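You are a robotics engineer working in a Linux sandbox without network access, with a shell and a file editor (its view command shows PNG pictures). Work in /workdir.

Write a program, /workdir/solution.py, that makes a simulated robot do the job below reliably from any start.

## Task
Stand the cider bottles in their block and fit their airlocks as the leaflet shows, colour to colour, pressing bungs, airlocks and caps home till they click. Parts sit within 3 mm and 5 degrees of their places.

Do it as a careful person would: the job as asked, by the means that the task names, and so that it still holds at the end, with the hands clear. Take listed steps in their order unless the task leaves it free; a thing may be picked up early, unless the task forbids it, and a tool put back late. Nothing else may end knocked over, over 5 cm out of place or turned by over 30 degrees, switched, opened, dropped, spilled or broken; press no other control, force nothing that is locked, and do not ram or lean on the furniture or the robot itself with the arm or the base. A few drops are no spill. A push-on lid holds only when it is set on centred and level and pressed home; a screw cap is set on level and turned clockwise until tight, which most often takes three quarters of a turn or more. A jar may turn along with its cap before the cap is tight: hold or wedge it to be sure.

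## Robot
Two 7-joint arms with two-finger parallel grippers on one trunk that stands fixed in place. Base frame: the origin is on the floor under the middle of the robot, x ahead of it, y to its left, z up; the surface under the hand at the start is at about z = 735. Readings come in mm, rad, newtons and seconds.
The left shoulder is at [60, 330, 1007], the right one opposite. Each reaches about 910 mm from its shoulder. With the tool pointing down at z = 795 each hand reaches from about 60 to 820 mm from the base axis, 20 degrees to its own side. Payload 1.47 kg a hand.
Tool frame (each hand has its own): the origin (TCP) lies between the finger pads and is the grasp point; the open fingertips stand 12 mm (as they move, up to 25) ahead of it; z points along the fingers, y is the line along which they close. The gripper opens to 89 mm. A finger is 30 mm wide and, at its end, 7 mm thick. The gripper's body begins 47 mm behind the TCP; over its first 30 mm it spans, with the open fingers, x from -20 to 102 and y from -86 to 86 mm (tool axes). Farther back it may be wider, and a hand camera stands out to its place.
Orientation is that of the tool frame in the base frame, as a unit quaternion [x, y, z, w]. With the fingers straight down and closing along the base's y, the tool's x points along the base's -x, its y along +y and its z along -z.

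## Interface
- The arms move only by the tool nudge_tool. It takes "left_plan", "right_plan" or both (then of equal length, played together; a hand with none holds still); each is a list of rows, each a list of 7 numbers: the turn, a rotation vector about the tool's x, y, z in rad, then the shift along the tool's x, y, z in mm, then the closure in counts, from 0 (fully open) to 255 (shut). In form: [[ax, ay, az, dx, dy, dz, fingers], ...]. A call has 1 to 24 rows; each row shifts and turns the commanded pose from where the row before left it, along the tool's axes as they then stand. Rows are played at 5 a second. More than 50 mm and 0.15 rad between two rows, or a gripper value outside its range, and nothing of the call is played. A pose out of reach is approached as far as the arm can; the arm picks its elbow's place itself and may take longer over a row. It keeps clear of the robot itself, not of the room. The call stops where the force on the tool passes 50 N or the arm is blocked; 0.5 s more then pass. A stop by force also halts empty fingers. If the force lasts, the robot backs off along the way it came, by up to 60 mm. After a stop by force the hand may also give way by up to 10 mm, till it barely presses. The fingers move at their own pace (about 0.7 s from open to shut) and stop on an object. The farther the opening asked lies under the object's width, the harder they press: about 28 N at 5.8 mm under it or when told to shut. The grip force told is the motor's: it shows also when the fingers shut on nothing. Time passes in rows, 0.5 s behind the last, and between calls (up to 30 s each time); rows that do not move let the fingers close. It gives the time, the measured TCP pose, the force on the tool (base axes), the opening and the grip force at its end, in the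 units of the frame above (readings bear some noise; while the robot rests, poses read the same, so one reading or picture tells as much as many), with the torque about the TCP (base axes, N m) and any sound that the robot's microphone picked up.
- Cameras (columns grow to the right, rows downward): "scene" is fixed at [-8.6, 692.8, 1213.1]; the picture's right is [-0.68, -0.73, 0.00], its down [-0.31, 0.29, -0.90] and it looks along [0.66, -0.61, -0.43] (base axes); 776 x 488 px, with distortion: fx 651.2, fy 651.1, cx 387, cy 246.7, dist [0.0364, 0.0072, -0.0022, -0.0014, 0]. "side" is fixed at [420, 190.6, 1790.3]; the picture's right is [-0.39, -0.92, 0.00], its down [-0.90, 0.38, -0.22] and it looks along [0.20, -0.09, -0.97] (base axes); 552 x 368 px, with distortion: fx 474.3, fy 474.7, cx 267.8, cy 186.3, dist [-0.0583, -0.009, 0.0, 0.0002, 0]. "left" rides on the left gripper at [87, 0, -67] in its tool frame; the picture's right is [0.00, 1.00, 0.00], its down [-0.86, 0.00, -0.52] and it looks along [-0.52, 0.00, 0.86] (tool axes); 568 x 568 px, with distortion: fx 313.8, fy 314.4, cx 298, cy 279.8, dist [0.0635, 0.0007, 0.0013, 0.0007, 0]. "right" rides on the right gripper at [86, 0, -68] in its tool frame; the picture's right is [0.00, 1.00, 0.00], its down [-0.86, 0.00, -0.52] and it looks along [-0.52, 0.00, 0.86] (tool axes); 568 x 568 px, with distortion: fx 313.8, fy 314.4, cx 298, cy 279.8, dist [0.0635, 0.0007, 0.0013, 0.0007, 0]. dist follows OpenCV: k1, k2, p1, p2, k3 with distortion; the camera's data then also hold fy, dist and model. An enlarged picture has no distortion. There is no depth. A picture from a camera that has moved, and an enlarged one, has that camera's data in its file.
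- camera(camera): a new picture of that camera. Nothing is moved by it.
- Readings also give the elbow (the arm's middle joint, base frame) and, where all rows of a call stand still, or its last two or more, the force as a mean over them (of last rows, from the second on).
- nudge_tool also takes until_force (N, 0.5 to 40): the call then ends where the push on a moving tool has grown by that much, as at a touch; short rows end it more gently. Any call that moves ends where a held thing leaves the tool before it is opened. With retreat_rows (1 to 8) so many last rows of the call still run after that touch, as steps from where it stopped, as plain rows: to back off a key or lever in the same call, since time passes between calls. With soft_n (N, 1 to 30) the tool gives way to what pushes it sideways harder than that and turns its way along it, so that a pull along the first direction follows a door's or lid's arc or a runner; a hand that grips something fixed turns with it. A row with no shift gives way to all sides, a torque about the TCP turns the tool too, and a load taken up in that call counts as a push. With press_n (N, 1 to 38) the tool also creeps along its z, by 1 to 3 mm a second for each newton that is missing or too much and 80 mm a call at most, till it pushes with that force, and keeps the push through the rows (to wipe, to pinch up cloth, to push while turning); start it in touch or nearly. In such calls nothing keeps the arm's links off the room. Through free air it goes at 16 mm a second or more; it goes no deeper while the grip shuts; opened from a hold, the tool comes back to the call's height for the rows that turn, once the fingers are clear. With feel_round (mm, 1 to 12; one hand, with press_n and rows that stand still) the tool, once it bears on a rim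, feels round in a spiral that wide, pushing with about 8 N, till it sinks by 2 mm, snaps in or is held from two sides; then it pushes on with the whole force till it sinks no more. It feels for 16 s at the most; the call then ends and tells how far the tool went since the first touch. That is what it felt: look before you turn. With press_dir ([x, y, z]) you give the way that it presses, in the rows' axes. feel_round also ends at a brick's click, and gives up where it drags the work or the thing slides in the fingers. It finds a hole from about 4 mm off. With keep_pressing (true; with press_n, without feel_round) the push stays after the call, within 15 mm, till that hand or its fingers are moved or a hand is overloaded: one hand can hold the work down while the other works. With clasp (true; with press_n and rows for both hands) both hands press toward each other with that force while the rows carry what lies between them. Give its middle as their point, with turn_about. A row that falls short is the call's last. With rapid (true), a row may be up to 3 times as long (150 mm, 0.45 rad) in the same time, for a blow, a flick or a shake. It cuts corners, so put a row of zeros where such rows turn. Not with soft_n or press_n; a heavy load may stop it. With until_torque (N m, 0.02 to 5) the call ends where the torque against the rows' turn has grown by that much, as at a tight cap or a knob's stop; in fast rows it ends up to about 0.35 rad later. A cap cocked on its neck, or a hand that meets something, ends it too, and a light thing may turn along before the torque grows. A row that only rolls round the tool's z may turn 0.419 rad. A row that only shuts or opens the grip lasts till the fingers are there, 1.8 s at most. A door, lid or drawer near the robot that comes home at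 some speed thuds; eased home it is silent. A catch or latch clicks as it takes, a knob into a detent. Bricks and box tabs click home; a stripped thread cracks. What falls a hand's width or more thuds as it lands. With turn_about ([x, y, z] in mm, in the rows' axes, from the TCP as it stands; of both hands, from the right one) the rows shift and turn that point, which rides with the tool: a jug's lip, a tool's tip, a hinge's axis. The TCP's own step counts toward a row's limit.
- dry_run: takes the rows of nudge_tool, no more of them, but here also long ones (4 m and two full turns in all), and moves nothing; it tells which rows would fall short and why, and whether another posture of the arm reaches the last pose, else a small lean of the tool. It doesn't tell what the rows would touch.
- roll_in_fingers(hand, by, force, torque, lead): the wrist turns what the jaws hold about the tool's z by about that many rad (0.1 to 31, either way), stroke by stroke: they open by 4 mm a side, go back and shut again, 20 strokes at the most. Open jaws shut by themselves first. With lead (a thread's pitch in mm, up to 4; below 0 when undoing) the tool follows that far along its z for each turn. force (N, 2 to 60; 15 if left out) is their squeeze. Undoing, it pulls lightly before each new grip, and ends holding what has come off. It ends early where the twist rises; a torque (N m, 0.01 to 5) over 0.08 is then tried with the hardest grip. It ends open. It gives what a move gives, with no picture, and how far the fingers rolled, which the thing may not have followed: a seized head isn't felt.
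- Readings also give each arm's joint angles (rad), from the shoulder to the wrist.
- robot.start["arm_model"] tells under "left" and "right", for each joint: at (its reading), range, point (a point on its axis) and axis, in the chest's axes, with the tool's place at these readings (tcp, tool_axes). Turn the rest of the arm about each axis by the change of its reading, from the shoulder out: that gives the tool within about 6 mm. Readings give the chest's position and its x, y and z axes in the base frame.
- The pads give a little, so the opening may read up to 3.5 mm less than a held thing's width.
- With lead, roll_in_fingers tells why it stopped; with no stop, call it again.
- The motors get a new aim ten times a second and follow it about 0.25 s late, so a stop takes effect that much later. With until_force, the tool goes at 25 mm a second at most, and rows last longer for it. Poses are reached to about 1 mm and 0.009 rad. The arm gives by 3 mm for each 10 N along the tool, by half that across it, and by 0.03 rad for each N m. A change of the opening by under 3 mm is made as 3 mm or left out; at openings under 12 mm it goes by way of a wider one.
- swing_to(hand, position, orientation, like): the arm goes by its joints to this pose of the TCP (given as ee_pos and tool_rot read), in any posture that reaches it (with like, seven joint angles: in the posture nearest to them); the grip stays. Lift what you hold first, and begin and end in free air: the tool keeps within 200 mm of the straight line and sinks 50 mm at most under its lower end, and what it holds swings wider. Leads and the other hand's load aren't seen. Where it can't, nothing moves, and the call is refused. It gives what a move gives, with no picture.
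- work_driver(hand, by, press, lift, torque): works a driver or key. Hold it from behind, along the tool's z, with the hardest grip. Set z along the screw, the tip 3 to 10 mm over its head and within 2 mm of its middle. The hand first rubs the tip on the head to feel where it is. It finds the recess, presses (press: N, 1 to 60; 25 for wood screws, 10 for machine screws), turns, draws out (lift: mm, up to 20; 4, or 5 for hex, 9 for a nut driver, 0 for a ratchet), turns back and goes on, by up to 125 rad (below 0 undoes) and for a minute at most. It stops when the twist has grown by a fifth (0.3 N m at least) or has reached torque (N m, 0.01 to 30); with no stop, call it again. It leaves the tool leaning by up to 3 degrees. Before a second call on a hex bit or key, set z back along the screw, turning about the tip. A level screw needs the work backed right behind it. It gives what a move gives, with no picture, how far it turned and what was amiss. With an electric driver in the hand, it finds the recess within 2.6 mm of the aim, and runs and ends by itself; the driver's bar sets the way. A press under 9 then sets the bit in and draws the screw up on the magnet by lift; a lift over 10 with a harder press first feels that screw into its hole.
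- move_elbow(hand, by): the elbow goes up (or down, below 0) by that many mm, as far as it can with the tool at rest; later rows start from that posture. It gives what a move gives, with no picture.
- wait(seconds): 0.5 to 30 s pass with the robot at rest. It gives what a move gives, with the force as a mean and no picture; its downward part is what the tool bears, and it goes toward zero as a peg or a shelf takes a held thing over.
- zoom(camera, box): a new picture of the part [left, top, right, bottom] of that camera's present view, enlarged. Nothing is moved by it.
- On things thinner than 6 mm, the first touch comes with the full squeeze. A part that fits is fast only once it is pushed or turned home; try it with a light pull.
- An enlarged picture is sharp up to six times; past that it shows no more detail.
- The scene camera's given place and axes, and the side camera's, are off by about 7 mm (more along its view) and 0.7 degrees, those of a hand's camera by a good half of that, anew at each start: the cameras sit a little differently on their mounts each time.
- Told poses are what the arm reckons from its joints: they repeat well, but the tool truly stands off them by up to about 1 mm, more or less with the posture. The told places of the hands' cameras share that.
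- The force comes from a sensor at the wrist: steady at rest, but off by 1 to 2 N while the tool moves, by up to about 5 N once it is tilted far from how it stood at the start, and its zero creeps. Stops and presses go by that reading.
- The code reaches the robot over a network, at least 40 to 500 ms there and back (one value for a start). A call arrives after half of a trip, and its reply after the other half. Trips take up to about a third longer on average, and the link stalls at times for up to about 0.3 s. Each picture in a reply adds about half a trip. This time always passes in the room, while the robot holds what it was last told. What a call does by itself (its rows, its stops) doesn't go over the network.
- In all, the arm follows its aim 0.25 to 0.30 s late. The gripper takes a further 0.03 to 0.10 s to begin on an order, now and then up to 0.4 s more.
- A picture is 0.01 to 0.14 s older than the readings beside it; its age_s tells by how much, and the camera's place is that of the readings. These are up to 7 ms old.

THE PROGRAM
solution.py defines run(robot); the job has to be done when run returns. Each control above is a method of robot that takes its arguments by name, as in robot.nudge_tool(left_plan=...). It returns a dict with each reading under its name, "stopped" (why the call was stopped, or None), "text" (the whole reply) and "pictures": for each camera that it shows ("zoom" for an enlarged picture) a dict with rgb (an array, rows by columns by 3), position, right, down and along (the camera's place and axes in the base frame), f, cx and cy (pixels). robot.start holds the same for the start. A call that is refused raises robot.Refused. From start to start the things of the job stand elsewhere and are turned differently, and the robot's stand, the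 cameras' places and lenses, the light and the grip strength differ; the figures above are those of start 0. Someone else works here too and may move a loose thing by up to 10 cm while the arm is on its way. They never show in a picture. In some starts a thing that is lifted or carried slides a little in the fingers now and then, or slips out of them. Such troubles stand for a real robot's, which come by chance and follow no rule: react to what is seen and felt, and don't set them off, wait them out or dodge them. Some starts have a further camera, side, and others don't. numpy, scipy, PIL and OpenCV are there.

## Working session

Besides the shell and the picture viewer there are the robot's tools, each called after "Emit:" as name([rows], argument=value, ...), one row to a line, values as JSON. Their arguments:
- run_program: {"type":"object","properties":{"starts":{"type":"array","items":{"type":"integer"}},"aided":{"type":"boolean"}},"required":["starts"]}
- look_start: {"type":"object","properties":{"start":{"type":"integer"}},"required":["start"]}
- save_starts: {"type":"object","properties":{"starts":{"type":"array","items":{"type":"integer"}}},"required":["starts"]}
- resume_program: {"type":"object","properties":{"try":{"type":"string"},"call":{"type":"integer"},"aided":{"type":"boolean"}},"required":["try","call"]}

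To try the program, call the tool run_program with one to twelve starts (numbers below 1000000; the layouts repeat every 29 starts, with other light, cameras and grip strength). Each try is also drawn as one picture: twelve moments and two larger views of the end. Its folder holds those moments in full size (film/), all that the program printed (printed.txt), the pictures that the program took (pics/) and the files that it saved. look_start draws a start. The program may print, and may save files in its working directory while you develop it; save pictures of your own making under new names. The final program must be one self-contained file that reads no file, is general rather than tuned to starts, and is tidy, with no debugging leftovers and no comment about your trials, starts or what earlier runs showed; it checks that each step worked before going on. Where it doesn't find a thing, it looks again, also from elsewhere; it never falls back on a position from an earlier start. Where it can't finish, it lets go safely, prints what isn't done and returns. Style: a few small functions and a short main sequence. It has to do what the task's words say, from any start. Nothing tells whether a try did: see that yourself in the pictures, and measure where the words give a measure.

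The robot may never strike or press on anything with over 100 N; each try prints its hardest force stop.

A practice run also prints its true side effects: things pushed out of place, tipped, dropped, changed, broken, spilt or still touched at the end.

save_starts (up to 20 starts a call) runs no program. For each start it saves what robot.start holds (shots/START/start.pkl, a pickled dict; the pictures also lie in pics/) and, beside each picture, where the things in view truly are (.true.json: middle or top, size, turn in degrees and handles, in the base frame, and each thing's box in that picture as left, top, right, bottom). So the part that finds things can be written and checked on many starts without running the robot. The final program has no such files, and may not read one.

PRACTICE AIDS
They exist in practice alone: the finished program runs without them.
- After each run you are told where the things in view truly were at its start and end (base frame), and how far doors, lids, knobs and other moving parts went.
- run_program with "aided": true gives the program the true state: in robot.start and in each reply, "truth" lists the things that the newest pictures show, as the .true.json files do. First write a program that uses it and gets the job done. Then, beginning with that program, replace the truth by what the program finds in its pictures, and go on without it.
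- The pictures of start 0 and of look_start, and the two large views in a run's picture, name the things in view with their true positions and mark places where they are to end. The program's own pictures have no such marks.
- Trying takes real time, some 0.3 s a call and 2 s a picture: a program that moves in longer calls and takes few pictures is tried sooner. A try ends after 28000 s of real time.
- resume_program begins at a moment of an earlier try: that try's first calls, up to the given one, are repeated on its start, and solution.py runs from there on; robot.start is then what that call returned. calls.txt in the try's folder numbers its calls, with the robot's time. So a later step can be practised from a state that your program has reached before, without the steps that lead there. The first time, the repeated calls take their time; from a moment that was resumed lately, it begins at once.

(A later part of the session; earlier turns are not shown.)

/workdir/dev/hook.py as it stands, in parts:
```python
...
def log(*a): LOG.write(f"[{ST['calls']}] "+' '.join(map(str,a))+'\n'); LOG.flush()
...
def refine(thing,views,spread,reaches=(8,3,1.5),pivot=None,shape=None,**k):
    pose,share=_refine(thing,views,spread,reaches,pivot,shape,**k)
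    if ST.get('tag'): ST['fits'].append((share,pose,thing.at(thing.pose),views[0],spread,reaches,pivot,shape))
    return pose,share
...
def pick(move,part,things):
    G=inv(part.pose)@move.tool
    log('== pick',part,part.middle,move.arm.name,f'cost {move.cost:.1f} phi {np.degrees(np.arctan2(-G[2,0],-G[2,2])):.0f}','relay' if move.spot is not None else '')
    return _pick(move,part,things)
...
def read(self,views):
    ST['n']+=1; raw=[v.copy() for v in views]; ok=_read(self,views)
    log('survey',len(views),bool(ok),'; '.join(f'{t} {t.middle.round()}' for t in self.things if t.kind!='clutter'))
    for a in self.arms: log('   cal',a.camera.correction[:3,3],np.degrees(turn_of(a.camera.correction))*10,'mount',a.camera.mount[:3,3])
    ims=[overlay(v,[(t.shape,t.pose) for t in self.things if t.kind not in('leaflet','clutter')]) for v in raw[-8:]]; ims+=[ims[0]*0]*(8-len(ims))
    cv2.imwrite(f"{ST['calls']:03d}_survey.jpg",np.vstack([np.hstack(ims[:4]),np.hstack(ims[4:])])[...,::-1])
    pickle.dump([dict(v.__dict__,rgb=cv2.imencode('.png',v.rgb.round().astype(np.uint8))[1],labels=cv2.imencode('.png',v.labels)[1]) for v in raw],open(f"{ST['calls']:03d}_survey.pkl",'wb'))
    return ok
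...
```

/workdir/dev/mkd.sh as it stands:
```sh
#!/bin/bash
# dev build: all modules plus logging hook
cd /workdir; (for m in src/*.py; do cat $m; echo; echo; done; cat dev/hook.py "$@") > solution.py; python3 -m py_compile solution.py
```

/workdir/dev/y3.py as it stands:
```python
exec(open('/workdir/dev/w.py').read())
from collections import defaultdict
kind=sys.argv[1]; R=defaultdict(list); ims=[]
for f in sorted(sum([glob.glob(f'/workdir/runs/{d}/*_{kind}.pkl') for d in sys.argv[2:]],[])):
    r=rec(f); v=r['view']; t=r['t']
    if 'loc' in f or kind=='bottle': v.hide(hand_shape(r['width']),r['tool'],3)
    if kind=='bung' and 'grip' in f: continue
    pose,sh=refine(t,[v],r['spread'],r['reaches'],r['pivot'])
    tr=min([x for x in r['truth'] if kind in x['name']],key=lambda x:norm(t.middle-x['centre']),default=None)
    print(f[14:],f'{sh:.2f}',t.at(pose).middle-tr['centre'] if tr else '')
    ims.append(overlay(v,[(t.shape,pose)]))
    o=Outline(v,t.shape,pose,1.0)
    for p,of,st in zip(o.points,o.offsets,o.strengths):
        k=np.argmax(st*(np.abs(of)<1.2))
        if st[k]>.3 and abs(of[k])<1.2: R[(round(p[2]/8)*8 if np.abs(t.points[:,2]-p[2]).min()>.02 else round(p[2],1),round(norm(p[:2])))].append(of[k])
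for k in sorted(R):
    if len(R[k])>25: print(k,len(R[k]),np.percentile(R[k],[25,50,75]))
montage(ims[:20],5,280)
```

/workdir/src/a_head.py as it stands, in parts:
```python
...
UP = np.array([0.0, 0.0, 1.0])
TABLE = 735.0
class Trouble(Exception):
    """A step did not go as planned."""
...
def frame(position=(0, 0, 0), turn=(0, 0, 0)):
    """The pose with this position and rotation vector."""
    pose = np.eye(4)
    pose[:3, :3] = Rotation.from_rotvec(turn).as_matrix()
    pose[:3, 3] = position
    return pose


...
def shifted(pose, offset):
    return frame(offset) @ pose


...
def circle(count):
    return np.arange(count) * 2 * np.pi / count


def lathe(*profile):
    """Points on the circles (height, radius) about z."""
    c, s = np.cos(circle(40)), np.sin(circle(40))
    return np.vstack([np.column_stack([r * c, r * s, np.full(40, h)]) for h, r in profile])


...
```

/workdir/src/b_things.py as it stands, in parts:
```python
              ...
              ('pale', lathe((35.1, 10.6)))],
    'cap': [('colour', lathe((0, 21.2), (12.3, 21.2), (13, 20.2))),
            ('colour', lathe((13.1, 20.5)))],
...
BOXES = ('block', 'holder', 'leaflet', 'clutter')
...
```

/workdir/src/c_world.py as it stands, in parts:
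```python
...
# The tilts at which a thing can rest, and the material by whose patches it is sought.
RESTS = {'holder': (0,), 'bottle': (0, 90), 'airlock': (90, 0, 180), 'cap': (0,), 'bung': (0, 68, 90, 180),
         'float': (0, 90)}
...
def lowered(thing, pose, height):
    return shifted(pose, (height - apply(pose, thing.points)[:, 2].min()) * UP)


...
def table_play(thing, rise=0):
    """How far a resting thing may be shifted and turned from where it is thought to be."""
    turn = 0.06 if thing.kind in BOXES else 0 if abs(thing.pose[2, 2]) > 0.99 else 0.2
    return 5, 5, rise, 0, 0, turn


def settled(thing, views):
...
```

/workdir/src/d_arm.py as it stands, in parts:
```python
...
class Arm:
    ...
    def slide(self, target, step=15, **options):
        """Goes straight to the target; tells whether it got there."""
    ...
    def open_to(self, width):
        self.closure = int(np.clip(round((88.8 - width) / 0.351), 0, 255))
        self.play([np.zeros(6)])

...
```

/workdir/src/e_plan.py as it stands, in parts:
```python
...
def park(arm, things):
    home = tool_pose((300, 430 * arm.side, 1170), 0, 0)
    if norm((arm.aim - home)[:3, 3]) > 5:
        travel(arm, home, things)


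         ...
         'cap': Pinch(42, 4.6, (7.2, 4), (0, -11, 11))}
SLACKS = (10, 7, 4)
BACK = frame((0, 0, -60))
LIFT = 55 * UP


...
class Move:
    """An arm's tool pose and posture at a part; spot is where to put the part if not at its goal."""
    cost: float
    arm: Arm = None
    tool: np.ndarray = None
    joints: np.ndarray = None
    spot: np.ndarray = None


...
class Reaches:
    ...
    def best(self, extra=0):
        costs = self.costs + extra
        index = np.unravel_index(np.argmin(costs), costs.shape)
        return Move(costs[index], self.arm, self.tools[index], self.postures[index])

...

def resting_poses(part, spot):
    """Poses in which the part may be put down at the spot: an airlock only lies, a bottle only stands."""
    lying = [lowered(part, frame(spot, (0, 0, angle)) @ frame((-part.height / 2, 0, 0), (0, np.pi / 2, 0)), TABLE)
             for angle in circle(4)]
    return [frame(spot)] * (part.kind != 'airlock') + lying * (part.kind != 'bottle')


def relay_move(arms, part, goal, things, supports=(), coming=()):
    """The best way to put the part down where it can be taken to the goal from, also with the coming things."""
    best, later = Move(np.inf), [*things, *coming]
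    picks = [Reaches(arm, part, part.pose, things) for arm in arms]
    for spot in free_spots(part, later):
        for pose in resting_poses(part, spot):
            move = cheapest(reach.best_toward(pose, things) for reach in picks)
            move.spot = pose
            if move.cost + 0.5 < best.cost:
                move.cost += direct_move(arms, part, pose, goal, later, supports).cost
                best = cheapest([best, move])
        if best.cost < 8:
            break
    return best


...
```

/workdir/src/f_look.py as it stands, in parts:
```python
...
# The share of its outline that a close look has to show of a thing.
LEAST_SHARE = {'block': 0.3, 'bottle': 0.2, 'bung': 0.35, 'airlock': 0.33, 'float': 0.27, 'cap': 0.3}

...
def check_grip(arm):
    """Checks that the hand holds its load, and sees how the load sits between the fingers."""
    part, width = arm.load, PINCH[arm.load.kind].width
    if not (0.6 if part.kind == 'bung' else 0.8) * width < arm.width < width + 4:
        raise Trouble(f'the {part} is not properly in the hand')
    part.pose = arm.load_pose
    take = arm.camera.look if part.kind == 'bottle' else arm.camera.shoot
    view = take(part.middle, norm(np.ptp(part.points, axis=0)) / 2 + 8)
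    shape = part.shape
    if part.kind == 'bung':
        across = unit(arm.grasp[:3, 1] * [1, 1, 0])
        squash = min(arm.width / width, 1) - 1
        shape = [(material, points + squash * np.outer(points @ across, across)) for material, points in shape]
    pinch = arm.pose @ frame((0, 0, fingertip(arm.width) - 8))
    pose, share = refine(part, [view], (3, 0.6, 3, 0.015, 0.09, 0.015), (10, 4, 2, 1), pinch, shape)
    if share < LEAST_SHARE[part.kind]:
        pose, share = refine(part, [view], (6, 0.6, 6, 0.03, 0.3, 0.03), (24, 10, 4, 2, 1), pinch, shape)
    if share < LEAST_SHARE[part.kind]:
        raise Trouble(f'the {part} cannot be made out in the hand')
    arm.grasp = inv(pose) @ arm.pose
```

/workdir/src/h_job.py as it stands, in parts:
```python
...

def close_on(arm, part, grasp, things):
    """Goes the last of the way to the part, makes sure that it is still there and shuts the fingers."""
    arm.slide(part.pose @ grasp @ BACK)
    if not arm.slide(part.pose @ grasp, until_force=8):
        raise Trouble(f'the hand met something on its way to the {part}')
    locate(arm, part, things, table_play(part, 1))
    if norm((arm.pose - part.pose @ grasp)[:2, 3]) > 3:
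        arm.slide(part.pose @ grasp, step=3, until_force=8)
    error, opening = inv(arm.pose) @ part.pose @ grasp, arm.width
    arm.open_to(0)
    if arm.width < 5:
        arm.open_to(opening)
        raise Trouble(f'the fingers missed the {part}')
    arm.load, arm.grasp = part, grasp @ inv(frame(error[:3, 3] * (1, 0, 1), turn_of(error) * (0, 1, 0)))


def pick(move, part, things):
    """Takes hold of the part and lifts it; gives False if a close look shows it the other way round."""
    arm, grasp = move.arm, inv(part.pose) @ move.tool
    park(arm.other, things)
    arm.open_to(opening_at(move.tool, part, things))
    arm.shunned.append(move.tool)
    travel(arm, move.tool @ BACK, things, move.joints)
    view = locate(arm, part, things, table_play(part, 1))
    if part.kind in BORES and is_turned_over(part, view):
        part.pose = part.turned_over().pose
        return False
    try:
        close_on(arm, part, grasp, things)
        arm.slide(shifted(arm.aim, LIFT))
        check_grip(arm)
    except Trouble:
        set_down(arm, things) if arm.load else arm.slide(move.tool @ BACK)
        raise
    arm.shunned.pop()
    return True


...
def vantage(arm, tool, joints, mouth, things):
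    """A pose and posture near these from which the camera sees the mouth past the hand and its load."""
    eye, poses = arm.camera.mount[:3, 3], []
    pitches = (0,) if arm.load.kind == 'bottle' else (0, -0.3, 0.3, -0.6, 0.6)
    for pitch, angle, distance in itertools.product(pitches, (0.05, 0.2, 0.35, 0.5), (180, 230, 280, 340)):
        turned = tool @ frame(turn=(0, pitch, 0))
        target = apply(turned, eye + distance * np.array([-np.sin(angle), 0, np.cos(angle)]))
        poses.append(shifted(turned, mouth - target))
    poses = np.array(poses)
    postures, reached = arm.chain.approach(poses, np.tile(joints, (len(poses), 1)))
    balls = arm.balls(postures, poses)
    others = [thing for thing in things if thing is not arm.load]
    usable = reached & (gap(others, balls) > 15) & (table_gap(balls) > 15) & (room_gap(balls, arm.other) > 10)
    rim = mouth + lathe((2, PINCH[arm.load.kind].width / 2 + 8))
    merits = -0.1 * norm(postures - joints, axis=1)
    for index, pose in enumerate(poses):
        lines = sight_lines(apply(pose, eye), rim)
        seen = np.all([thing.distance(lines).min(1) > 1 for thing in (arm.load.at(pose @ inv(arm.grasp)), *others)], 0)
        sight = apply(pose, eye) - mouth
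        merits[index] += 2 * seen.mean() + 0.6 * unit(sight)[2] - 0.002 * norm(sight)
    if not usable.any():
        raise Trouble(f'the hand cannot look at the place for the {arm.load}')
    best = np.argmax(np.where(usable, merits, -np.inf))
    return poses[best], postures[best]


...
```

View /workdir/m.png

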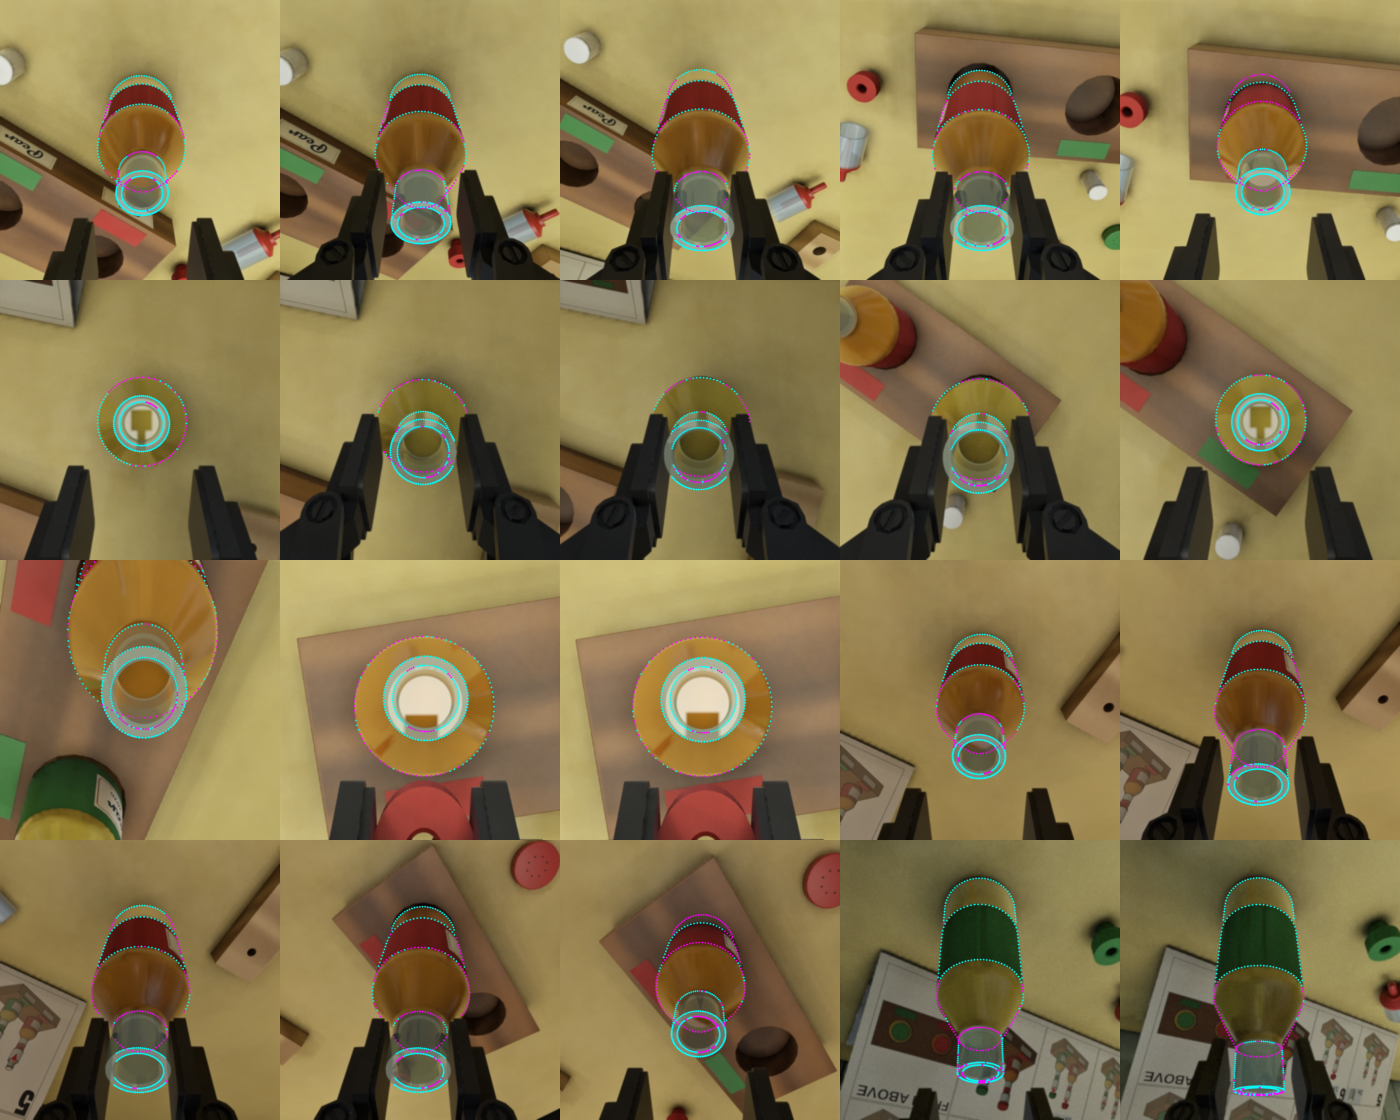

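```bash
cd /workdir; for k in bung cap; do python3 dev/y3.py $k 014_start0 014_start5 | grep -v pkl; done;  for k in airlock float; do python3 dev/y3.py $k 013_start0 | grep -v pkl; done
```

```text
(np.float64(0.0), 7) 176 [-0.05  0.03  0.05]
(0, 8) 30 [-0.02  0.01  0.05]
(16, 14) 605 [-0.08 -0.05  0.01]
(24, 14) 78 [-0.1  -0.08 -0.06]
(np.float64(30.1), 14) 1731 [-0.03 -0.    0.04]
(np.float64(30.2), 5) 1685 [-0.17  0.03  0.06]
(np.float64(0.0), 21) 71 [-0.8  -0.61 -0.3 ]
(np.float64(12.3), 21) 173 [-0.45 -0.29  0.06]
(np.float64(13.1), 20) 360 [0.01 0.17 0.6 ]
(0, 3) 52 [-0.29 -0.18  0.07]
(0, 4) 44 [-0.24 -0.14 -0.08]
(np.float64(1.5), 4) 26 [-0.77 -0.26 -0.08]
(8, 4) 105 [-0.2  -0.16 -0.13]
(16, 4) 85 [-0.21 -0.19 -0.11]
(np.float64(20.0), 9) 182 [-0.11 -0.01  0.06]
(np.float64(24.0), 9) 153 [-0.23 -0.1   0.  ]
(np.float64(30.0), 17) 301 [-0.7 -0.1 -0. ]
(32, 4) 51 [-0.23 -0.07  0.03]
(32, 18) 73 [-0.53 -0.18 -0.02]
(np.float64(34.0), 17) 868 [-0.21 -0.01  0.28]
(np.float64(34.1), 4) 351 [-0.22 -0.05  0.09]
(40, 4) 273 [-0.2  -0.05  0.02]
(40, 18) 111 [-0.73 -0.2   0.01]
(48, 4) 271 [-0.16 -0.06  0.  ]
(48, 18) 99 [-0.79 -0.23 -0.03]
(56, 4) 352 [-0.22 -0.09 -0.03]
(56, 18) 80 [-0.75 -0.49 -0.2 ]
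(np.float64(61.0), 4) 618 [-0.26 -0.05  0.28]
(64, 4) 44 [-0.31 -0.14 -0.06]
(64, 18) 75 [-0.76 -0.49 -0.21]
(72, 18) 64 [-0.81 -0.35 -0.16]
(np.float64(75.0), 17) 837 [-0.15 -0.04  0.02]
(np.float64(75.1), 17) 1831 [-0.3  -0.08 -0.  ]
(np.float64(75.2), 15) 1921 [-0.67 -0.1   0.19]
(0, 11) 283 [-0.22 -0.06  0.01]
(8, 11) 68 [-0.13 -0.04  0.12]
(16, 11) 40 [-0.27 -0.02  0.11]
(24, 11) 27 [-0.41 -0.03  0.02]
(32, 11) 31 [-0.9  -0.48 -0.01]
(np.float64(35.1), 11) 1131 [-0.1   0.03  0.28]
```

```bash
cd /workdir; python3 - <<'E'
s=open('src/b_things.py').read()
s=s.replace("lathe((0, 21.2), (12.3, 21.2), (13, 20.2))","lathe((0, 21), (12.5, 21), (13, 20.5))")
open('src/b_things.py','w').write(s)
s=open('src/e_plan.py').read()
a=s.index('def resting_poses'); b=s.index('def relay_move')
s=s[:a]+'''def resting_poses(part, spot):
    """Poses in which the part may be put down at the spot."""
    return [lowered(part, frame(spot, (0, 0, angle)) @ frame(turn=(0, np.radians(tilt), 0))
                    @ frame(-part.height / 2 * UP), TABLE)
            for tilt in PUT_TILTS[part.kind] for angle in circle(4 if tilt else 1)]


'''+s[b:]
s=s.replace("SLACKS = (10, 7, 4)\n","""SLACKS = (10, 7, 4)
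# The tilts at which a part may be put down; from 105 degrees a bung sinks onto its side.
PUT_TILTS = {'bottle': (0,), 'bung': (0, 90, 105), 'airlock': (90,), 'float': (0, 90), 'cap': (0, 90)}
""")
open('src/e_plan.py','w').write(s)
s=open('src/c_world.py').read()
s=s.replace("""    turn = 0.06 if thing.kind in BOXES else 0 if abs(thing.pose[2, 2]) > 0.99 else 0.2
    return 5, 5, rise, 0, 0, turn
""","""    turn = 0.06 if thing.kind in BOXES else 0 if abs(thing.pose[2, 2]) > 0.99 else 0.2
    tilt = turn if thing.kind == 'bung' else 0
    return 5, 5, rise + 10 * tilt, tilt, tilt, turn
""")
s=s.replace("'cap': (0,), 'bung'","'cap': (0, 90), 'bung'")
open('src/c_world.py','w').write(s)
s=open('src/f_look.py').read()
s=s.replace("""    if share < LEAST_SHARE[part.kind]:
        pose, share = refine(part, [view], (6, 0.6, 6, 0.03, 0.3, 0.03), (24, 10, 4, 2, 1), pinch, shape)
""","""    if share < 1.5 * LEAST_SHARE[part.kind]:
        wider = refine(part, [view], (6, 0.6, 6, 0.03, 0.3, 0.03), (24, 10, 4, 2, 1), pinch, shape)
        pose, share = wider if wider[1] > share + 0.03 else (pose, share)
""")
s=s.replace("'bottle': 0.2, 'bung': 0.35","'bottle': 0.27, 'bung': 0.38")
open('src/f_look.py','w').write(s)
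E
export OMP_NUM_THREADS=1; (timeout 560 python3 dev/off7.py i 0 1 2 > /tmp/i.txt 2>&1 &) ; timeout 560 python3 dev/off7.py l 0 1 2 4 > /tmp/l.txt 2>&1; sleep 5; cat /tmp/i.txt /tmp/l.txt
```

```text
0 |bo l0.4 0 |bo r1.0 30 !!! Trouble: no hand can get at the red bung. !!! Trouble: no hand can get at the red bung. 42 10s
1 |bo l0.5 15 |bo r1.2 30 |bu r6.0 -120R |bu r3.5 -60 v1.0/63/180 |bu r5.4 -120R |bu r3.0 60 |ai l5.0 -120R |ai l2.0 60 |ai l4.5 -120R !!! Trouble: the green airlock cannot be set down as it is held. |ai l4.8 -120R !!! Trouble: the green airlock cannot be set down as it is held. 178 36s
2 |bo l0.4 0 |bo l0.5 15 v0.8/5/280 |bu r5.1 -120R !!! Trouble: the red bung cannot be set down as it is held. |bu r5.4 -120R !!! Trouble: the red bung cannot be set down as it is held. 63 19s
0 |ca l1.9 -105R |bo l2.1 -45 v0.0/48/230 !!! Trouble: no hand can get at the green bottle. !!! Trouble: no hand can get at the green bottle. 43 7s
1 |bo l2.1 -60 v0.0/63/280 |bo r4.0 75 v1.0/46/340 |bu l1.5 -45 |bu r1.4 -30 |ai l2.0 -45 |ai r2.2 -45 v1.0/48/180 |fl l3.0 75 |fl l2.7 75 |ca l2.2 60 |ca r1.9 60 208 28s
2 |bo l2.2 -60 !!! Trouble: the hand cannot look at the place for the red bottle. |bo l0.5 -0 |bo r3.2 -60 v0.0/63/280 |bu r1.3 -30 |bu r1.5 30 |ai l2.0 -45 |ai l2.4 60 |fl l2.8 75 |fl r3.8 90 |ca l2.1 75 |ca r3.8 -120R |ca r2.4 60 225 34s
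4 |bo l3.1 -60 v0.0/63/280 |bo r3.9 90R |bo r0.4 0 v0.9/11/280 |bu l1.6 45 |bu r1.5 30 |ai l2.4 -60 |ai r2.2 60 |fl r4.2 90 |fl r3.5 60R |fl l0.4 -0 |ca l2.0 60 |ca l2.0 60 237 38s
```

```bash
cd /workdir; python3 - <<'E'
s=open('src/e_plan.py').read()
s=s.replace('''    """An arm's tool pose and posture at a part; spot is where to put the part if not at its goal."""
    cost: float
    arm: Arm = None
    tool: np.ndarray = None
''','''    """An arm's grasp, tool pose and posture at a part; spot is where to put the part if not at its goal."""
    cost: float
    arm: Arm = None
    grasp: np.ndarray = None
    tool: np.ndarray = None
''')
s=s.replace("Move(costs[index], self.arm, self.tools[index], self.postures[index])","Move(costs[index], self.arm, self.grasps[index[0]], self.tools[index], self.postures[index])")
s=s.replace("PUT_TILTS = {'bottle': (0,), 'bung': (0, 90, 105), 'airlock': (90,), 'float': (0, 90), 'cap': (0, 90)}",
"PUT_TILTS = {'bottle': (0,), 'bung': (0, 90, 105, 180), 'airlock': (90, 180), 'float': (0, 90, 180),\n             'cap': (0, 90, 180)}")
s=s.replace("circle(4 if tilt else 1)","circle(4 if tilt % 180 else 1)")
open('src/e_plan.py','w').write(s)
s=open('src/h_job.py').read()
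s=s.replace("""    arm, grasp = move.arm, inv(part.pose) @ move.tool
    park(arm.other, things)
    arm.open_to(opening_at""","""    arm, part.pose = move.arm, move.tool @ inv(move.grasp)
    park(arm.other, things)
    arm.open_to(opening_at""")
s=s.replace("close_on(arm, part, grasp, things)\n        arm.slide(shifted(arm.aim, LIFT))","close_on(arm, part, move.grasp, things)\n        arm.slide(shifted(arm.aim, LIFT))")
s=s.replace("""    eye, poses = arm.camera.mount[:3, 3], []
""","""    eye, poses = arm.camera.mount[:3, 3], [shifted(tool, LIFT)]
""")
s=s.replace("""    if not usable.any():
        raise Trouble(f'the hand cannot look at the place for the {arm.load}')
    best = np.argmax(np.where(usable, merits, -np.inf))
""","""    best = np.argmax(np.where(usable, merits, -np.inf))
""")
open('src/h_job.py','w').write(s)
E
sed -i 's/G=inv(part.pose)@move.tool/G=move.grasp/' dev/hook.py dev/off7.py
export OMP_NUM_THREADS=1; (timeout 560 python3 dev/off7.py i 0 1 2 3 4 > /tmp/i.txt 2>&1 &) ; timeout 560 python3 dev/off7.py i 5 6 7 8 9 > /tmp/l.txt 2>&1; sleep 5; cat /tmp/i.txt /tmp/l.txt
```

```text
0 |bo l0.4 0 |bo r1.0 30 |bu l0.9 -180R |bu l5.5 -120R |bu l3.0 60 |bu r5.4 -120R |bu r3.0 60 |ca l4.4 -165R |ai l4.2 -120R |ai l2.0 60 |ai l4.1 -120R |ai l2.5 75 |fl r6.1 150R |fl l2.6 75 |fl l6.1 150R |fl r3.0 75 |ca r5.4 -120R |ca r2.4 60 |ca r4.9 -120R |ca r2.0 60 392 74s
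1 |bo l0.5 15 |bo r1.2 30 |bu r6.0 -120R |bu r3.5 -60 v1.0/54/180 |bu r5.4 -120R |bu r3.0 60 |ai l4.7 -120R |ai l2.0 60 |ai l4.5 -120R |ai l2.3 75 |fl l6.2 150R |fl l2.8 75 |fl l5.9 150R |fl l2.8 75 |ca l6.4 -120R |ca l2.2 75 |ca l4.8 -120R |ca l2.2 60 336 61s
2 |bo l0.4 0 |bo l0.5 15 v0.8/5/280 |bu r5.1 -120R |bu r3.2 60 |bu r6.0 -120R |bu r3.4 60 |ai r4.6 -120R |ai r2.2 75 |ai r4.8 -120R |ai r2.6 -60 v1.0/64/132 |fl r6.1 150R |fl r2.7 75 |fl r7.9 150R |fl l3.0 75 |ca l5.1 -120R |ca l2.2 75 |ca r5.7 -120R |ca l2.4 60 347 58s
3 |bo l0.5 15 |bo l1.2 30 |bu l7.6 -120R |bu l3.3 90 |bu r9.3 -120R |bu r2.9 -45 v1.0/48/180 |ai r5.3 -120R |ai r2.4 75 |ai r4.8 -120R |ai r2.1 -60 v1.0/64/131 |fl r6.6 150R |fl r2.7 75 |fl r6.4 150R |fl r3.0 75 |ca r4.9 -120R |ca r2.1 75 |ca r5.8 -120R |ca r2.4 60 353 61s
4 |bo l0.5 15 |bo l2.3 45 |bu l5.8 -120R |bu l3.2 60 |bu l5.4 -120R |bu l3.4 90 |ai l4.4 -120R |ai r2.1 60 |ai r4.9 -120R |ai l2.5 60 |fl l6.8 150R |fl r2.9 75 |fl r6.3 150R |fl r3.0 75 |ca r5.6 -120R |ca l2.2 60 |ca l5.1 -120R |ca l2.1 60 367 61s
5 |bo l0.4 0 |bo l2.0 45 |bu l5.7 -120R |bu l3.1 -60 |bu r5.5 -120R |bu r3.7 105 |ai l4.5 -120R |ai l2.4 -75 |ai r4.5 -120R |ai r2.5 75 |fl r6.9 150R |fl l3.5 -90 v1.0/58/180 |fl r6.9 150R |fl l3.4 -90 v1.0/58/180 |ca l5.3 -120R |ca r2.0 60 |ca l5.3 -120R |ca l2.1 60 348 68s
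6 |bo l0.5 15 |bo l1.0 30 |bu l5.6 -120R |bu l3.4 -60 |bu l5.2 -120R |bu l2.8 60 |ai l4.2 -120R |ai l2.4 60 |ai l4.2 -120R |ai l2.2 75 |fl l6.7 150R |fl r2.8 75 |fl r6.1 150R |fl r2.6 75 |ca r5.1 -120R |ca r2.2 60 |ca l5.2 -120R |ca l2.0 60 342 59s
7 |bo l0.5 15 |bo l0.4 0 |bu l6.5 -120R |bu l3.0 60 |bu r5.7 -120R |bu r3.5 90 |ai r4.7 -120R |ai r2.2 -60 v1.0/64/131 |ai r4.3 -120R |ai r2.3 75 |fl r7.0 150R |fl r3.1 75 |fl r6.0 150R |fl r2.6 75 |ca l6.0 -120R |ca l2.2 60 |ca r5.1 -120R |ca r2.1 60 342 65s
8 |bo l0.5 15 |bo r1.1 -30 v0.2/32/223 |bu r5.8 -120R |bu r3.3 -60 v1.0/63/180 |bu l5.4 -120R |bu l3.4 90 |ai l5.1 -120R |ai l2.3 75 |ai l4.0 -120R |ai l2.1 75 |fl r6.4 150R |fl l3.0 75 |fl l7.7 150R |fl l2.5 75 |ca l6.3 -120R |ca l2.4 60 |ca r4.7 -120R |ca r2.0 60 360 64s
9 |bo l0.5 15 |bo r0.6 -15 v0.8/18/230 |bu l7.5 -120R |bu l2.9 60 |bu l14.6 -120R |bu l2.8 60 |ai l4.3 -120R |ai l2.2 75 |ai l4.6 -120R |ai l2.2 75 |fl l7.6 150R |fl l3.4 90 |fl r2.9 -135R |fl r6.7 150R |fl r3.2 75 |ca r5.5 -120R |ca r2.6 75 |ca r0.7 -180R |ca r5.4 -120R |ca r2.2 60 390 75s
```

```bash
cd /workdir; dev/mkd.sh
```

```text
(no output)
```

Emit:
run_program(starts=[0,5,3,14], aided=true)

```text
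start 0: the program ran to its end; ended at 639 s after 430 calls; force stops 0; side effects: none; picture: runs/015_start0/film.png
truly, at the start (base frame, mm): bottle block middle [672.0, 91.0, 758.0], turned -96.0 degrees; apple cider bottle middle [538.0, 117.0, 810.0], turned 38.0 degrees; float middle [484.0, 390.0, 752.0], turned -71.0 degrees; pear cider bottle middle [812.0, -89.0, 810.0], turned 100.0 degrees; float middle [558.0, 3.0, 752.0], turned -53.0 degrees; bung middle [686.0, 261.0, 750.0], turned -115.0 degrees; airlock middle [600.0, 303.0, 753.0], turned 157.0 degrees; airlock cap middle [792.0, 45.0, 741.0], turned 23.0 degrees; bung middle [550.0, -242.0, 750.0], turned -7.0 degrees; airlock middle [580.0, -121.0, 753.0], turned 58.0 degrees; airlock cap middle [449.0, -62.0, 741.0], turned 128.0 degrees
truly, at the end (base frame, mm): bottle block middle [672.0, 91.0, 758.0], turned -96.0 degrees; apple cider bottle middle [685.0, 145.0, 822.0], turned -97.0 degrees; float middle [672.0, 36.0, 942.0], turned 14.0 degrees; pear cider bottle middle [672.0, 34.0, 822.0], turned 109.0 degrees; float middle [685.0, 145.0, 943.0], turned -164.0 degrees; bung middle [684.0, 145.0, 896.0], turned -160.0 degrees; airlock middle [684.0, 145.0, 929.0], turned 171.0 degrees; airlock cap middle [684.0, 145.0, 964.0], turned -143.0 degrees; bung middle [672.0, 34.0, 896.0], turned 86.0 degrees; airlock middle [672.0, 34.0, 928.0], turned -153.0 degrees; airlock cap middle [672.0, 34.0, 963.0], turned -22.0 degrees
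calls 430 Trouble: the green airlock is not where it was expected.|Trouble: the float will not go in.

start 5: the program ran to its end; ended at 588 s after 316 calls; force stops 0; side effects: none; picture: runs/015_start5/film.png
truly, at the start (base frame, mm): bottle block middle [527.0, 53.0, 758.0], turned 169.0 degrees; apple cider bottle middle [709.0, 177.0, 810.0], turned -143.0 degrees; float middle [410.0, -83.0, 752.0], turned -163.0 degrees; pear cider bottle middle [753.0, -190.0, 810.0], turned 95.0 degrees; float middle [531.0, -355.0, 752.0], turned -55.0 degrees; bung middle [448.0, 215.0, 750.0], turned 36.0 degrees; airlock middle [763.0, 18.0, 753.0], turned -115.0 degrees; airlock cap middle [545.0, -79.0, 741.0], turned 68.0 degrees; bung middle [713.0, -86.0, 750.0], turned 128.0 degrees; airlock middle [764.0, -410.0, 753.0], turned -106.0 degrees; airlock cap middle [651.0, -215.0, 741.0], turned -173.0 degrees; airlock holder middle [644.0, 290.0, 748.0], turned -90.0 degrees; airlock holder middle [644.0, -310.0, 748.0], turned -90.0 degrees
truly, at the end (base frame, mm): bottle block middle [527.0, 54.0, 758.0], turned 169.0 degrees; apple cider bottle middle [582.0, 36.0, 822.0], turned -82.0 degrees; float middle [582.0, 38.0, 942.0], turned -43.0 degrees; pear cider bottle middle [471.0, 59.0, 822.0], turned 125.0 degrees; float middle [471.0, 61.0, 942.0], turned -45.0 degrees; bung middle [582.0, 36.0, 896.0], turned -36.0 degrees; airlock middle [582.0, 36.0, 928.0], turned 77.0 degrees; airlock cap middle [583.0, 37.0, 968.0], turned 160.0 degrees; bung middle [471.0, 59.0, 896.0], turned -173.0 degrees; airlock middle [471.0, 59.0, 928.0], turned -123.0 degrees; airlock cap middle [471.0, 59.0, 963.0], turned -81.0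 degrees
calls 316 Not sure: the red cap was pressed hard, but no click was heard.

start 3: the program ran to its end; ended at 482 s after 296 calls; force stops 0; side effects: none; picture: runs/015_start3/film.png
truly, at the start (base frame, mm): bottle block middle [688.0, -126.0, 758.0], turned -2.0 degrees; apple cider bottle middle [646.0, 170.0, 810.0], turned -28.0 degrees; float middle [541.0, -78.0, 752.0], turned -86.0 degrees; pear cider bottle middle [661.0, 54.0, 810.0], turned 139.0 degrees; float middle [529.0, 109.0, 752.0], turned 50.0 degrees; bung middle [622.0, 302.0, 747.0], turned 109.0 degrees; airlock middle [554.0, 23.0, 753.0], turned 80.0 degrees; airlock cap middle [447.0, 41.0, 741.0], turned -126.0 degrees; bung middle [619.0, -230.0, 750.0], turned 178.0 degrees; airlock middle [493.0, -182.0, 753.0], turned 73.0 degrees; airlock cap middle [670.0, -404.0, 741.0], turned -64.0 degrees; airlock holder middle [644.0, -310.0, 748.0], turned -90.0 degrees; airlock holder middle [558.0, 277.0, 748.0], turned -114.0 degrees
truly, at the end (base frame, mm): bottle block middle [689.0, -126.0, 758.0], turned -2.0 degrees; apple cider bottle middle [633.0, -117.0, 822.0], turned -59.0 degrees; float middle [632.0, -116.0, 942.0], turned 55.0 degrees; pear cider bottle middle [745.0, -123.0, 822.0], turned 137.0 degrees; float middle [746.0, -124.0, 942.0], turned 18.0 degrees; bung middle [633.0, -117.0, 896.0], turned -28.0 degrees; airlock middle [633.0, -117.0, 928.0], turned -155.0 degrees; airlock cap middle [633.0, -117.0, 963.0], turned -21.0 degrees; bung middle [745.0, -123.0, 896.0], turned 132.0 degrees; airlock middle [745.0, -123.0, 928.0], turned 99.0 degrees; airlock cap middle [745.0, -123.0, 963.0], turned 41.0 degrees
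calls 296

start 14: the program ran to its end; ended at 529 s after 300 calls; force stops 0; side effects: none; picture: runs/015_start14/film.png
truly, at the start (base frame, mm): bottle block middle [634.0, 40.0, 758.0], turned -90.0 degrees; apple cider bottle middle [622.0, 213.0, 810.0], turned 141.0 degrees; float middle [419.0, 151.0, 752.0], turned -167.0 degrees; pear cider bottle middle [750.0, -3.0, 810.0], turned 79.0 degrees; float middle [720.0, 83.0, 752.0], turned 51.0 degrees; bung middle [474.0, 41.0, 750.0], turned 76.0 degrees; airlock middle [524.0, 166.0, 753.0], turned 56.0 degrees; airlock cap middle [355.0, 222.0, 741.0], turned -87.0 degrees; bung middle [696.0, -158.0, 750.0], turned -66.0 degrees; airlock middle [731.0, -313.0, 753.0], turned -170.0 degrees; airlock cap middle [525.0, -41.0, 741.0], turned -54.0 degrees; airlock holder middle [644.0, 340.0, 748.0], turned -90.0 degrees
truly, at the end (base frame, mm): bottle block middle [634.0, 40.0, 758.0], turned -90.0 degrees; apple cider bottle middle [642.0, 95.0, 822.0], turned 81.0 degrees; float middle [640.0, -17.0, 942.0], turned -89.0 degrees; pear cider bottle middle [640.0, -16.0, 822.0], turned 65.0 degrees; float middle [639.0, 95.0, 942.0], turned 18.0 degrees; bung middle [642.0, 95.0, 896.0], turned 40.0 degrees; airlock middle [642.0, 95.0, 928.0], turned 81.0 degrees; airlock cap middle [642.0, 95.0, 963.0], turned -160.0 degrees; bung middle [640.0, -16.0, 896.0], turned -20.0 degrees; airlock middle [640.0, -16.0, 928.0], turned -135.0 degrees; airlock cap middle [640.0, -16.0, 963.0], turned -53.0 degrees
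calls 300
```

```bash
cd /workdir; tail -qn1 runs/015_start*/log.txt; cat > dev/lg.sh <<'E'
#!/bin/bash
# compact log view: lg.sh RUN FROM TO
awk -F'[][]' -v a=${2:-0} -v b=${3:-9999} '$2>=a && $2<=b' /workdir/runs/$1/log.txt | sed -e 's/stopped in row \([0-9]*\).*changed by.*/row\1/' -e 's/r \[-\?0\. \+-\?0\. \+-\?0\.\] //' -e 's/r \[ *-\?0\. \+-\?0\. \+-\?0\. *\] //' -e "s/{'until_force': 4}/uf4/" -e "s/{'press_n': \([0-9]*\)}/P\1/" -e 's/  */ /g' | cut -c1-${W:-170}
E
chmod +x dev/lg.sh; dev/lg.sh 015_start5 85
```

```text
[430] cpu 102 wall 1130
[300] cpu 70 wall 905
[296] cpu 75 wall 847
[316] cpu 69 wall 1058
[87] loc red bung d [ 0.2 0.1 -0.3] sh0.72 n1 w37.4 err[-0.3 1.3 0.1] tilt0/0
[90] grip red bung d [ 0.9 -0.4 -1.2] r [-0. -0.2 -0.1] sh0.69 n1 w20.7 err[-0.9 2. 0.5] tilt0/0
[94] loc red bottle d [-2.2 -0. 0.9] r [-0. 0.2 0. ] sh0.64 n1 w20.7 err[-0.9 1.1 0.9] tilt0/0
[97] grip red bung d [ 0.4 0.3 -0.5] r [-0.2 0.4 0.1] sh0.56 n2 w25.0 err[1. 0.7 1.5] tilt0/0
[99] r uf4 F [ 1.1 -0.7 0.5] w 27.3 z 924.5 row10
[99] inserted red bung rel seat [ 0.9 -0.4 1.6] w 27.3 t 340
[100] r P20 F [-0.7 -2.7 18.7] w 27.3 z 923.4 snap 
[100] let_go red bung at [582.3 37.2 882.3] tilt 0.7
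[103] loc red bung d [ 0.3 -0.3 -0.2] sh0.62 n1 w38.2 err[-0.2 0.9 0.7] tilt0/0
[103] == pick green bung [711.8 -84.5 750.1] right cost 0.4 phi -0 
[109] loc green bung d [ 0.2 -1.1 0.3] sh0.75 n1 w38.2 err[-1. 0.3 0.4] tilt0/0
[112] loc green bung d [ 0.4 -0.5 -0.1] sh0.71 n1 w38.2 err[-0.6 -0.1 0.3] tilt0/0
[115] grip green bung d [ 0.1 0.5 -0.1] r [-0.2 -0.5 -0.1] sh0.64 n1 w20.3 err[-1. -0.3 1.2] tilt1/0
[118] loc green bottle d [-0.8 -0.2 -0.1] r [0.1 0.4 0. ] sh0.63 n1 w20.3 err[-1.4 1.1 0.9] tilt0/0
[121] grip green bung d [ 0.7 -0.1 -0.7] r [0.1 0.3 0. ] sh0.59 n1 w25.0 err[ 0.6 -0.3 2.1] tilt0/1
[123] r uf4 F [ 0.7 -1.3 0.5] w 27.3 z 925.0 row11
[123] inserted green bung rel seat [ 0.7 -0.1 1.9] w 27.3 t 409
[124] r P20 F [-0.7 -3.6 18.6] w 27.3 z 923.4 snap 
[124] let_go green bung at [471.9 58.8 882.1] tilt 0.9
[127] loc green bung d [ 0.4 0.1 -0.5] sh0.75 n1 w38.2 err[-0.4 -0. 0.4] tilt0/0
[127] == pick red airlock [762.1 19.5 752.5] left cost 2.6 phi 75 
[133] loc red airlock d [ 2.7 -0.1 0.1] r [ 0. 0. -0.1] sh0.58 n1 w44.9 err[ 1.8 1.4 -0.4] tilt90/90
[136] loc red airlock d [-0. -0.4 0.1] sh0.60 n1 w44.9 err[ 1.8 1. -0.3] tilt90/90
[139] grip red airlock d [ 0.1 -1.3 0.6] r [-0. -0.7 0.6] sh0.58 n1 w34.7 err[ 1.5 1.7 -0.7] tilt89/90
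[143] loc red bung d [ 1.2 0.1 -0.7] r [-0.1 -0. 0. ] sh0.70 n1 w34.3 err[ 1. 0.9 -0. ] tilt0/0
[146] grip red airlock d [ 0.7 2. -0. ] r [-0.1 -0.9 -0.2] sh0.62 n1 w34.3 err[ 0.9 1.2 -0.6] tilt1/1
[148] l uf4 F [ 0. -0.1 1.4] w 34.3 z 953.2 row13
[148] inserted red airlock rel seat [ 0.2 -0. 0.9] w 34.3 t 491
[149] l P20 F [-1.4 1.9 19.4] w 34.3 z 951.7 snap 
[149] let_go red airlock at [582.2 36.4 890.4] tilt 0.6
[152] loc red airlock d [ 0.1 0. -0.2] sh0.51 n1 w45.6 err[1.1 1. 0.3] tilt0/0
[152] == pick green airlock [ 763.6 -407.9 752.5] right cost 2.3 phi -75 
[158] loc green airlock d [0.8 0.2 0.6] r [0. 0. 0.2] sh0.56 n1 w45.6 err[0.4 2.4 0.1] tilt90/90
[161] loc green airlock d [-0.4 0.1 0.1] sh0.57 n1 w45.6 err[0. 2.5 0.3] tilt90/90
[164] grip green airlock d [ 0.2 -0.3 -0.3] r [-0. 0.2 -0. ] sh0.53 n1 w35.1 err[0.6 1.8 0.5] tilt90/90
[168] loc green bung d [-0.2 0.4 0.2] r [ 0.2 -0.3 0. ] sh0.85 n1 w34.7 err[-0.7 0.4 0.5] tilt0/0
[173] grip green airlock d [-0.4 -0.3 -0.9] r [ 0.1 0.1 -0.1] sh0.62 n1 w34.7 err[-0.8 0.4 1.8] tilt0/0
[175] r uf4 F [ 0.4 -0.9 0.7] w 34.7 z 953.8 row12
[175] inserted green airlock rel seat [-0.1 -0.3 2.7] w 34.7 t 565
[176] r P20 F [-1.3 -2.4 20.2] w 34.7 z 952.2 snap 
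[176] let_go green airlock at [471. 59.4 893. ] tilt 1.5
[179] loc green airlock d [ 0.1 -0.6 0.8] sh0.55 n1 w45.6 err[-0.6 -0.3 1.8] tilt0/0
[179] == pick float [408.9 -83.4 752.5] right cost 0.8 phi -0 
[186] loc float d [0.1 0.1 0.2] sh0.56 n1 w32.8 err[-1. -0.3 0.8] tilt0/0
[186] bore float sh0.10
[189] loc float d [ 0.1 0.1 -0.6] sh0.55 n1 w32.8 err[-0.9 -0.2 0.2] tilt0/0
[192] grip float d [ 2.8 0.6 -3.3] r [-0.1 -6.1 -0. ] sh0.42 n1 w22.6 err[ 0.2 -3.5 2.7] tilt6/0
[197] loc red airlock d [-1.7 0.1 1.1] r [-0.1 0.1 0. ] sh0.67 n1 w21.8 err[-0.6 1.1 1.4] tilt0/0
[200] grip float d [ 0. -0.4 -0.8] r [ 0.1 0.2 -0. ] sh0.46 n1 w21.8 err[2.2 1.9 4.5] tilt0/6
[202] inserted float rel seat [ 0.7 0.3 21. ] w 21.8 t 635
[202] let_go float at [581.1 37.5 946.7] tilt 0.4
[205] loc float d [-0.8 -0.1 0.3] sh0.45 n1 w32.4 err[-0.3 1.1 1.6] tilt0/0
[205] == pick float [ 531.1 -354.4 752.5] right cost 0.6 phi -0 
[210] loc float d [0.1 0.4 0.6] sh0.56 n1 w32.4 err[0.3 1.1 1.1] tilt0/0
[210] bore float sh0.11
[213] loc float d [ 0. 0. -0.8] sh0.46 n1 w32.4 err[0.3 1.1 0.3] tilt0/0
[216] grip float d [ 3.4 0.2 -3.4] r [-0.1 -5.8 0. ] sh0.41 n2 w22.6 err[3.2 2.9 3.7] tilt6/0
[218] loc green airlock d [-0. 1.1 -0.2] r [-0.1 0.1 0. ] sh0.65 n1 w22.6 err[-0.6 0.8 1.6] tilt0/0
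[221] grip float d [ 0.2 -0.6 -0.3] r [ 0.2 0. -0.1] sh0.47 n1 w22.6 err[1.7 3. 3.8] tilt0/6
[223] inserted float rel seat [-0.1 -0.1 20.6] w 22.6 t 689
[223] let_go float at [470.3 59.8 946.6] tilt 0.2
[226] loc float d [-0.4 2.1 0.2] sh0.56 n1 w32.8 err[-1. 1. 1.7] tilt0/0
[226] == pick red cap [543.3 -78.6 741.5] right cost 0.7 phi -0 
[231] loc red cap d [ 0.5 -0.7 0.8] sh0.62 n1 w51.9 err[-1.2 -0.2 1.3] tilt0/0
[231] bore red cap sh0.05
[234] loc red cap d [ 0.2 -0.2 -0.4] sh0.63 n1 w51.9 err[-1. -0.5 0.9] tilt0/0
[237] grip red cap d [ 0.3 0.4 -0.1] r [-0.1 0.4 -0. ] sh0.65 n1 w42.9 err[-0. -1. 1.3] tilt1/0
[244] loc red airlock d [-1. -0. -0.4] r [ 0.2 -0.4 0. ] sh0.50 n1 w42.9 err[-1.7 1. 1. ] tilt0/0
[247] grip red cap d [-1.3 -0.3 3.7] r [-0.2 -7.4 -0. ] sh0.50 n1 w42.9 err[-1.2 0.6 -2.6] tilt7/0
[249] r uf4 F [-0.2 -0.7 -0.1] w 42.9 z 993.9 row7
[251] grip red cap d [-0.8 -0.2 0.2] r [-0.1 -7.2 -0. ] sh0.57 n1 w42.9 err[-0.2 0.6 -3. ] tilt7/1
[255] loc red airlock d [ 1.2 -0.5 1.1] r [-0.1 -0.1 0. ] sh0.71 n1 w42.9 err[-0.5 0.6 2.1] tilt0/0
[258] grip red cap d [-0.6 -0.1 -0. ] r [ 0.1 -0.3 -0. ] sh0.64 n1 w42.9 err[-1.3 0.5 -2. ] tilt0/8
[260] r uf4 F [-0.2 -0.7 0. ] w 42.9 z 993.3 row8
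[261] r {'press_n': 10, 'feel_round': 4} F [-0.5 -2.2 8.4] w 42.9 z 986.5 
[261] inserted red cap rel seat [ 1.3 3. -1.3] w 42.9 t 835
[262] r P20 F [-1.5 -3.1 20.1] w 42.9 z 986.3 
[263] r P28 F [ 0.5 -2. 20.2] w 42.5 z 969.4 
[263] let_go red cap at [583.2 37.7 940.2] tilt 1.6
[266] loc red cap d [1.5 0.5 0.7] sh0.48 n1 w52.3 err[-1.1 0.1 -2.2] tilt0/14
[266] == tamp red cap
[269] loc red cap d [-0.6 -0.7 0.9] sh0.47 n1 w10.1 err[-1.7 -0.6 -1.3] tilt0/14
[271] r uf4 F [-0.4 -0.9 0.5] w 10.1 z 1004.3 row10
[272] r P20 F [-2.3 -2. 20.3] w 10.1 z 1003.5 
[273] r P28 F [-1.4 -1.3 27.7] w 10.1 z 1003.0 
[274] r P38 F [ 0.1 -0.3 37.9] w 10.5 z 1002.7 
[275] == pick green cap [ 649.8 -212.6 741.5] right cost 0.5 phi -0 
[281] loc green cap d [0.5 0.2 0.8] sh0.72 n1 w52.6 err[-0.7 2.5 1.4] tilt0/0
[281] bore green cap sh0.07
[284] loc green cap d [-0. -0.2 -0.3] sh0.69 n1 w52.6 err[-0.7 2.3 1.1] tilt0/0
[287] grip green cap d [-0. -0.2 0.3] r [-0.3 -0.5 0. ] sh0.67 n1 w42.5 err[0. 2. 0.4] tilt1/0
[293] loc green airlock d [-0.8 -0.1 -0.1] r [0.6 1.2 0. ] sh0.69 n1 w42.5 err[-1.4 0.7 1.5] tilt1/0
[296] grip green cap d [ 0.5 0.6 -0.6] r [-0.4 1.4 -0. ] sh0.72 n1 w42.5 err[ 0.5 -0.3 0.9] tilt1/1
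[298] r uf4 F [-0.5 -0.9 0.1] w 42.5 z 992.0 row6
[300] grip green cap d [-0.3 -0.2 -0.9] r [ 0.2 0.3 -0. ] sh0.71 n1 w42.5 err[-0.4 0.2 1.5] tilt0/0
[304] loc green airlock d [-0.1 -0.2 -0.4] r [-0.4 -1.3 0. ] sh0.63 n1 w42.5 err[-1.6 0.5 1. ] tilt0/0
[307] grip green cap d [-1.2 0.1 3.6] r [-0.1 -7.6 0. ] sh0.51 n1 w42.5 err[-0.8 0.6 -2. ] tilt8/1
[309] r uf4 F [-0.3 -0.6 -0.3] w 42.5 z 993.9 row7
[310] r {'press_n': 10, 'feel_round': 4} F [ 0.7 -0.6 7.9] w 42.5 z 984.0 
[310] inserted green cap rel seat [ 0.2 0.3 -1.8] w 42.5 t 1035
[311] r P20 F [-1.1 -3. 19. ] w 42.5 z 981.9 snap 
[311] let_go green cap at [470.8 60.3 953.6] tilt 1.0
[314] loc green cap d [-0.4 0.3 0.5] sh0.70 n1 w52.3 err[-1.9 0.7 1.5] tilt0/0
[316] PRINT Not sure: the red cap was pressed hard, but no click was heard.
[316] cpu 69 wall 1058
```

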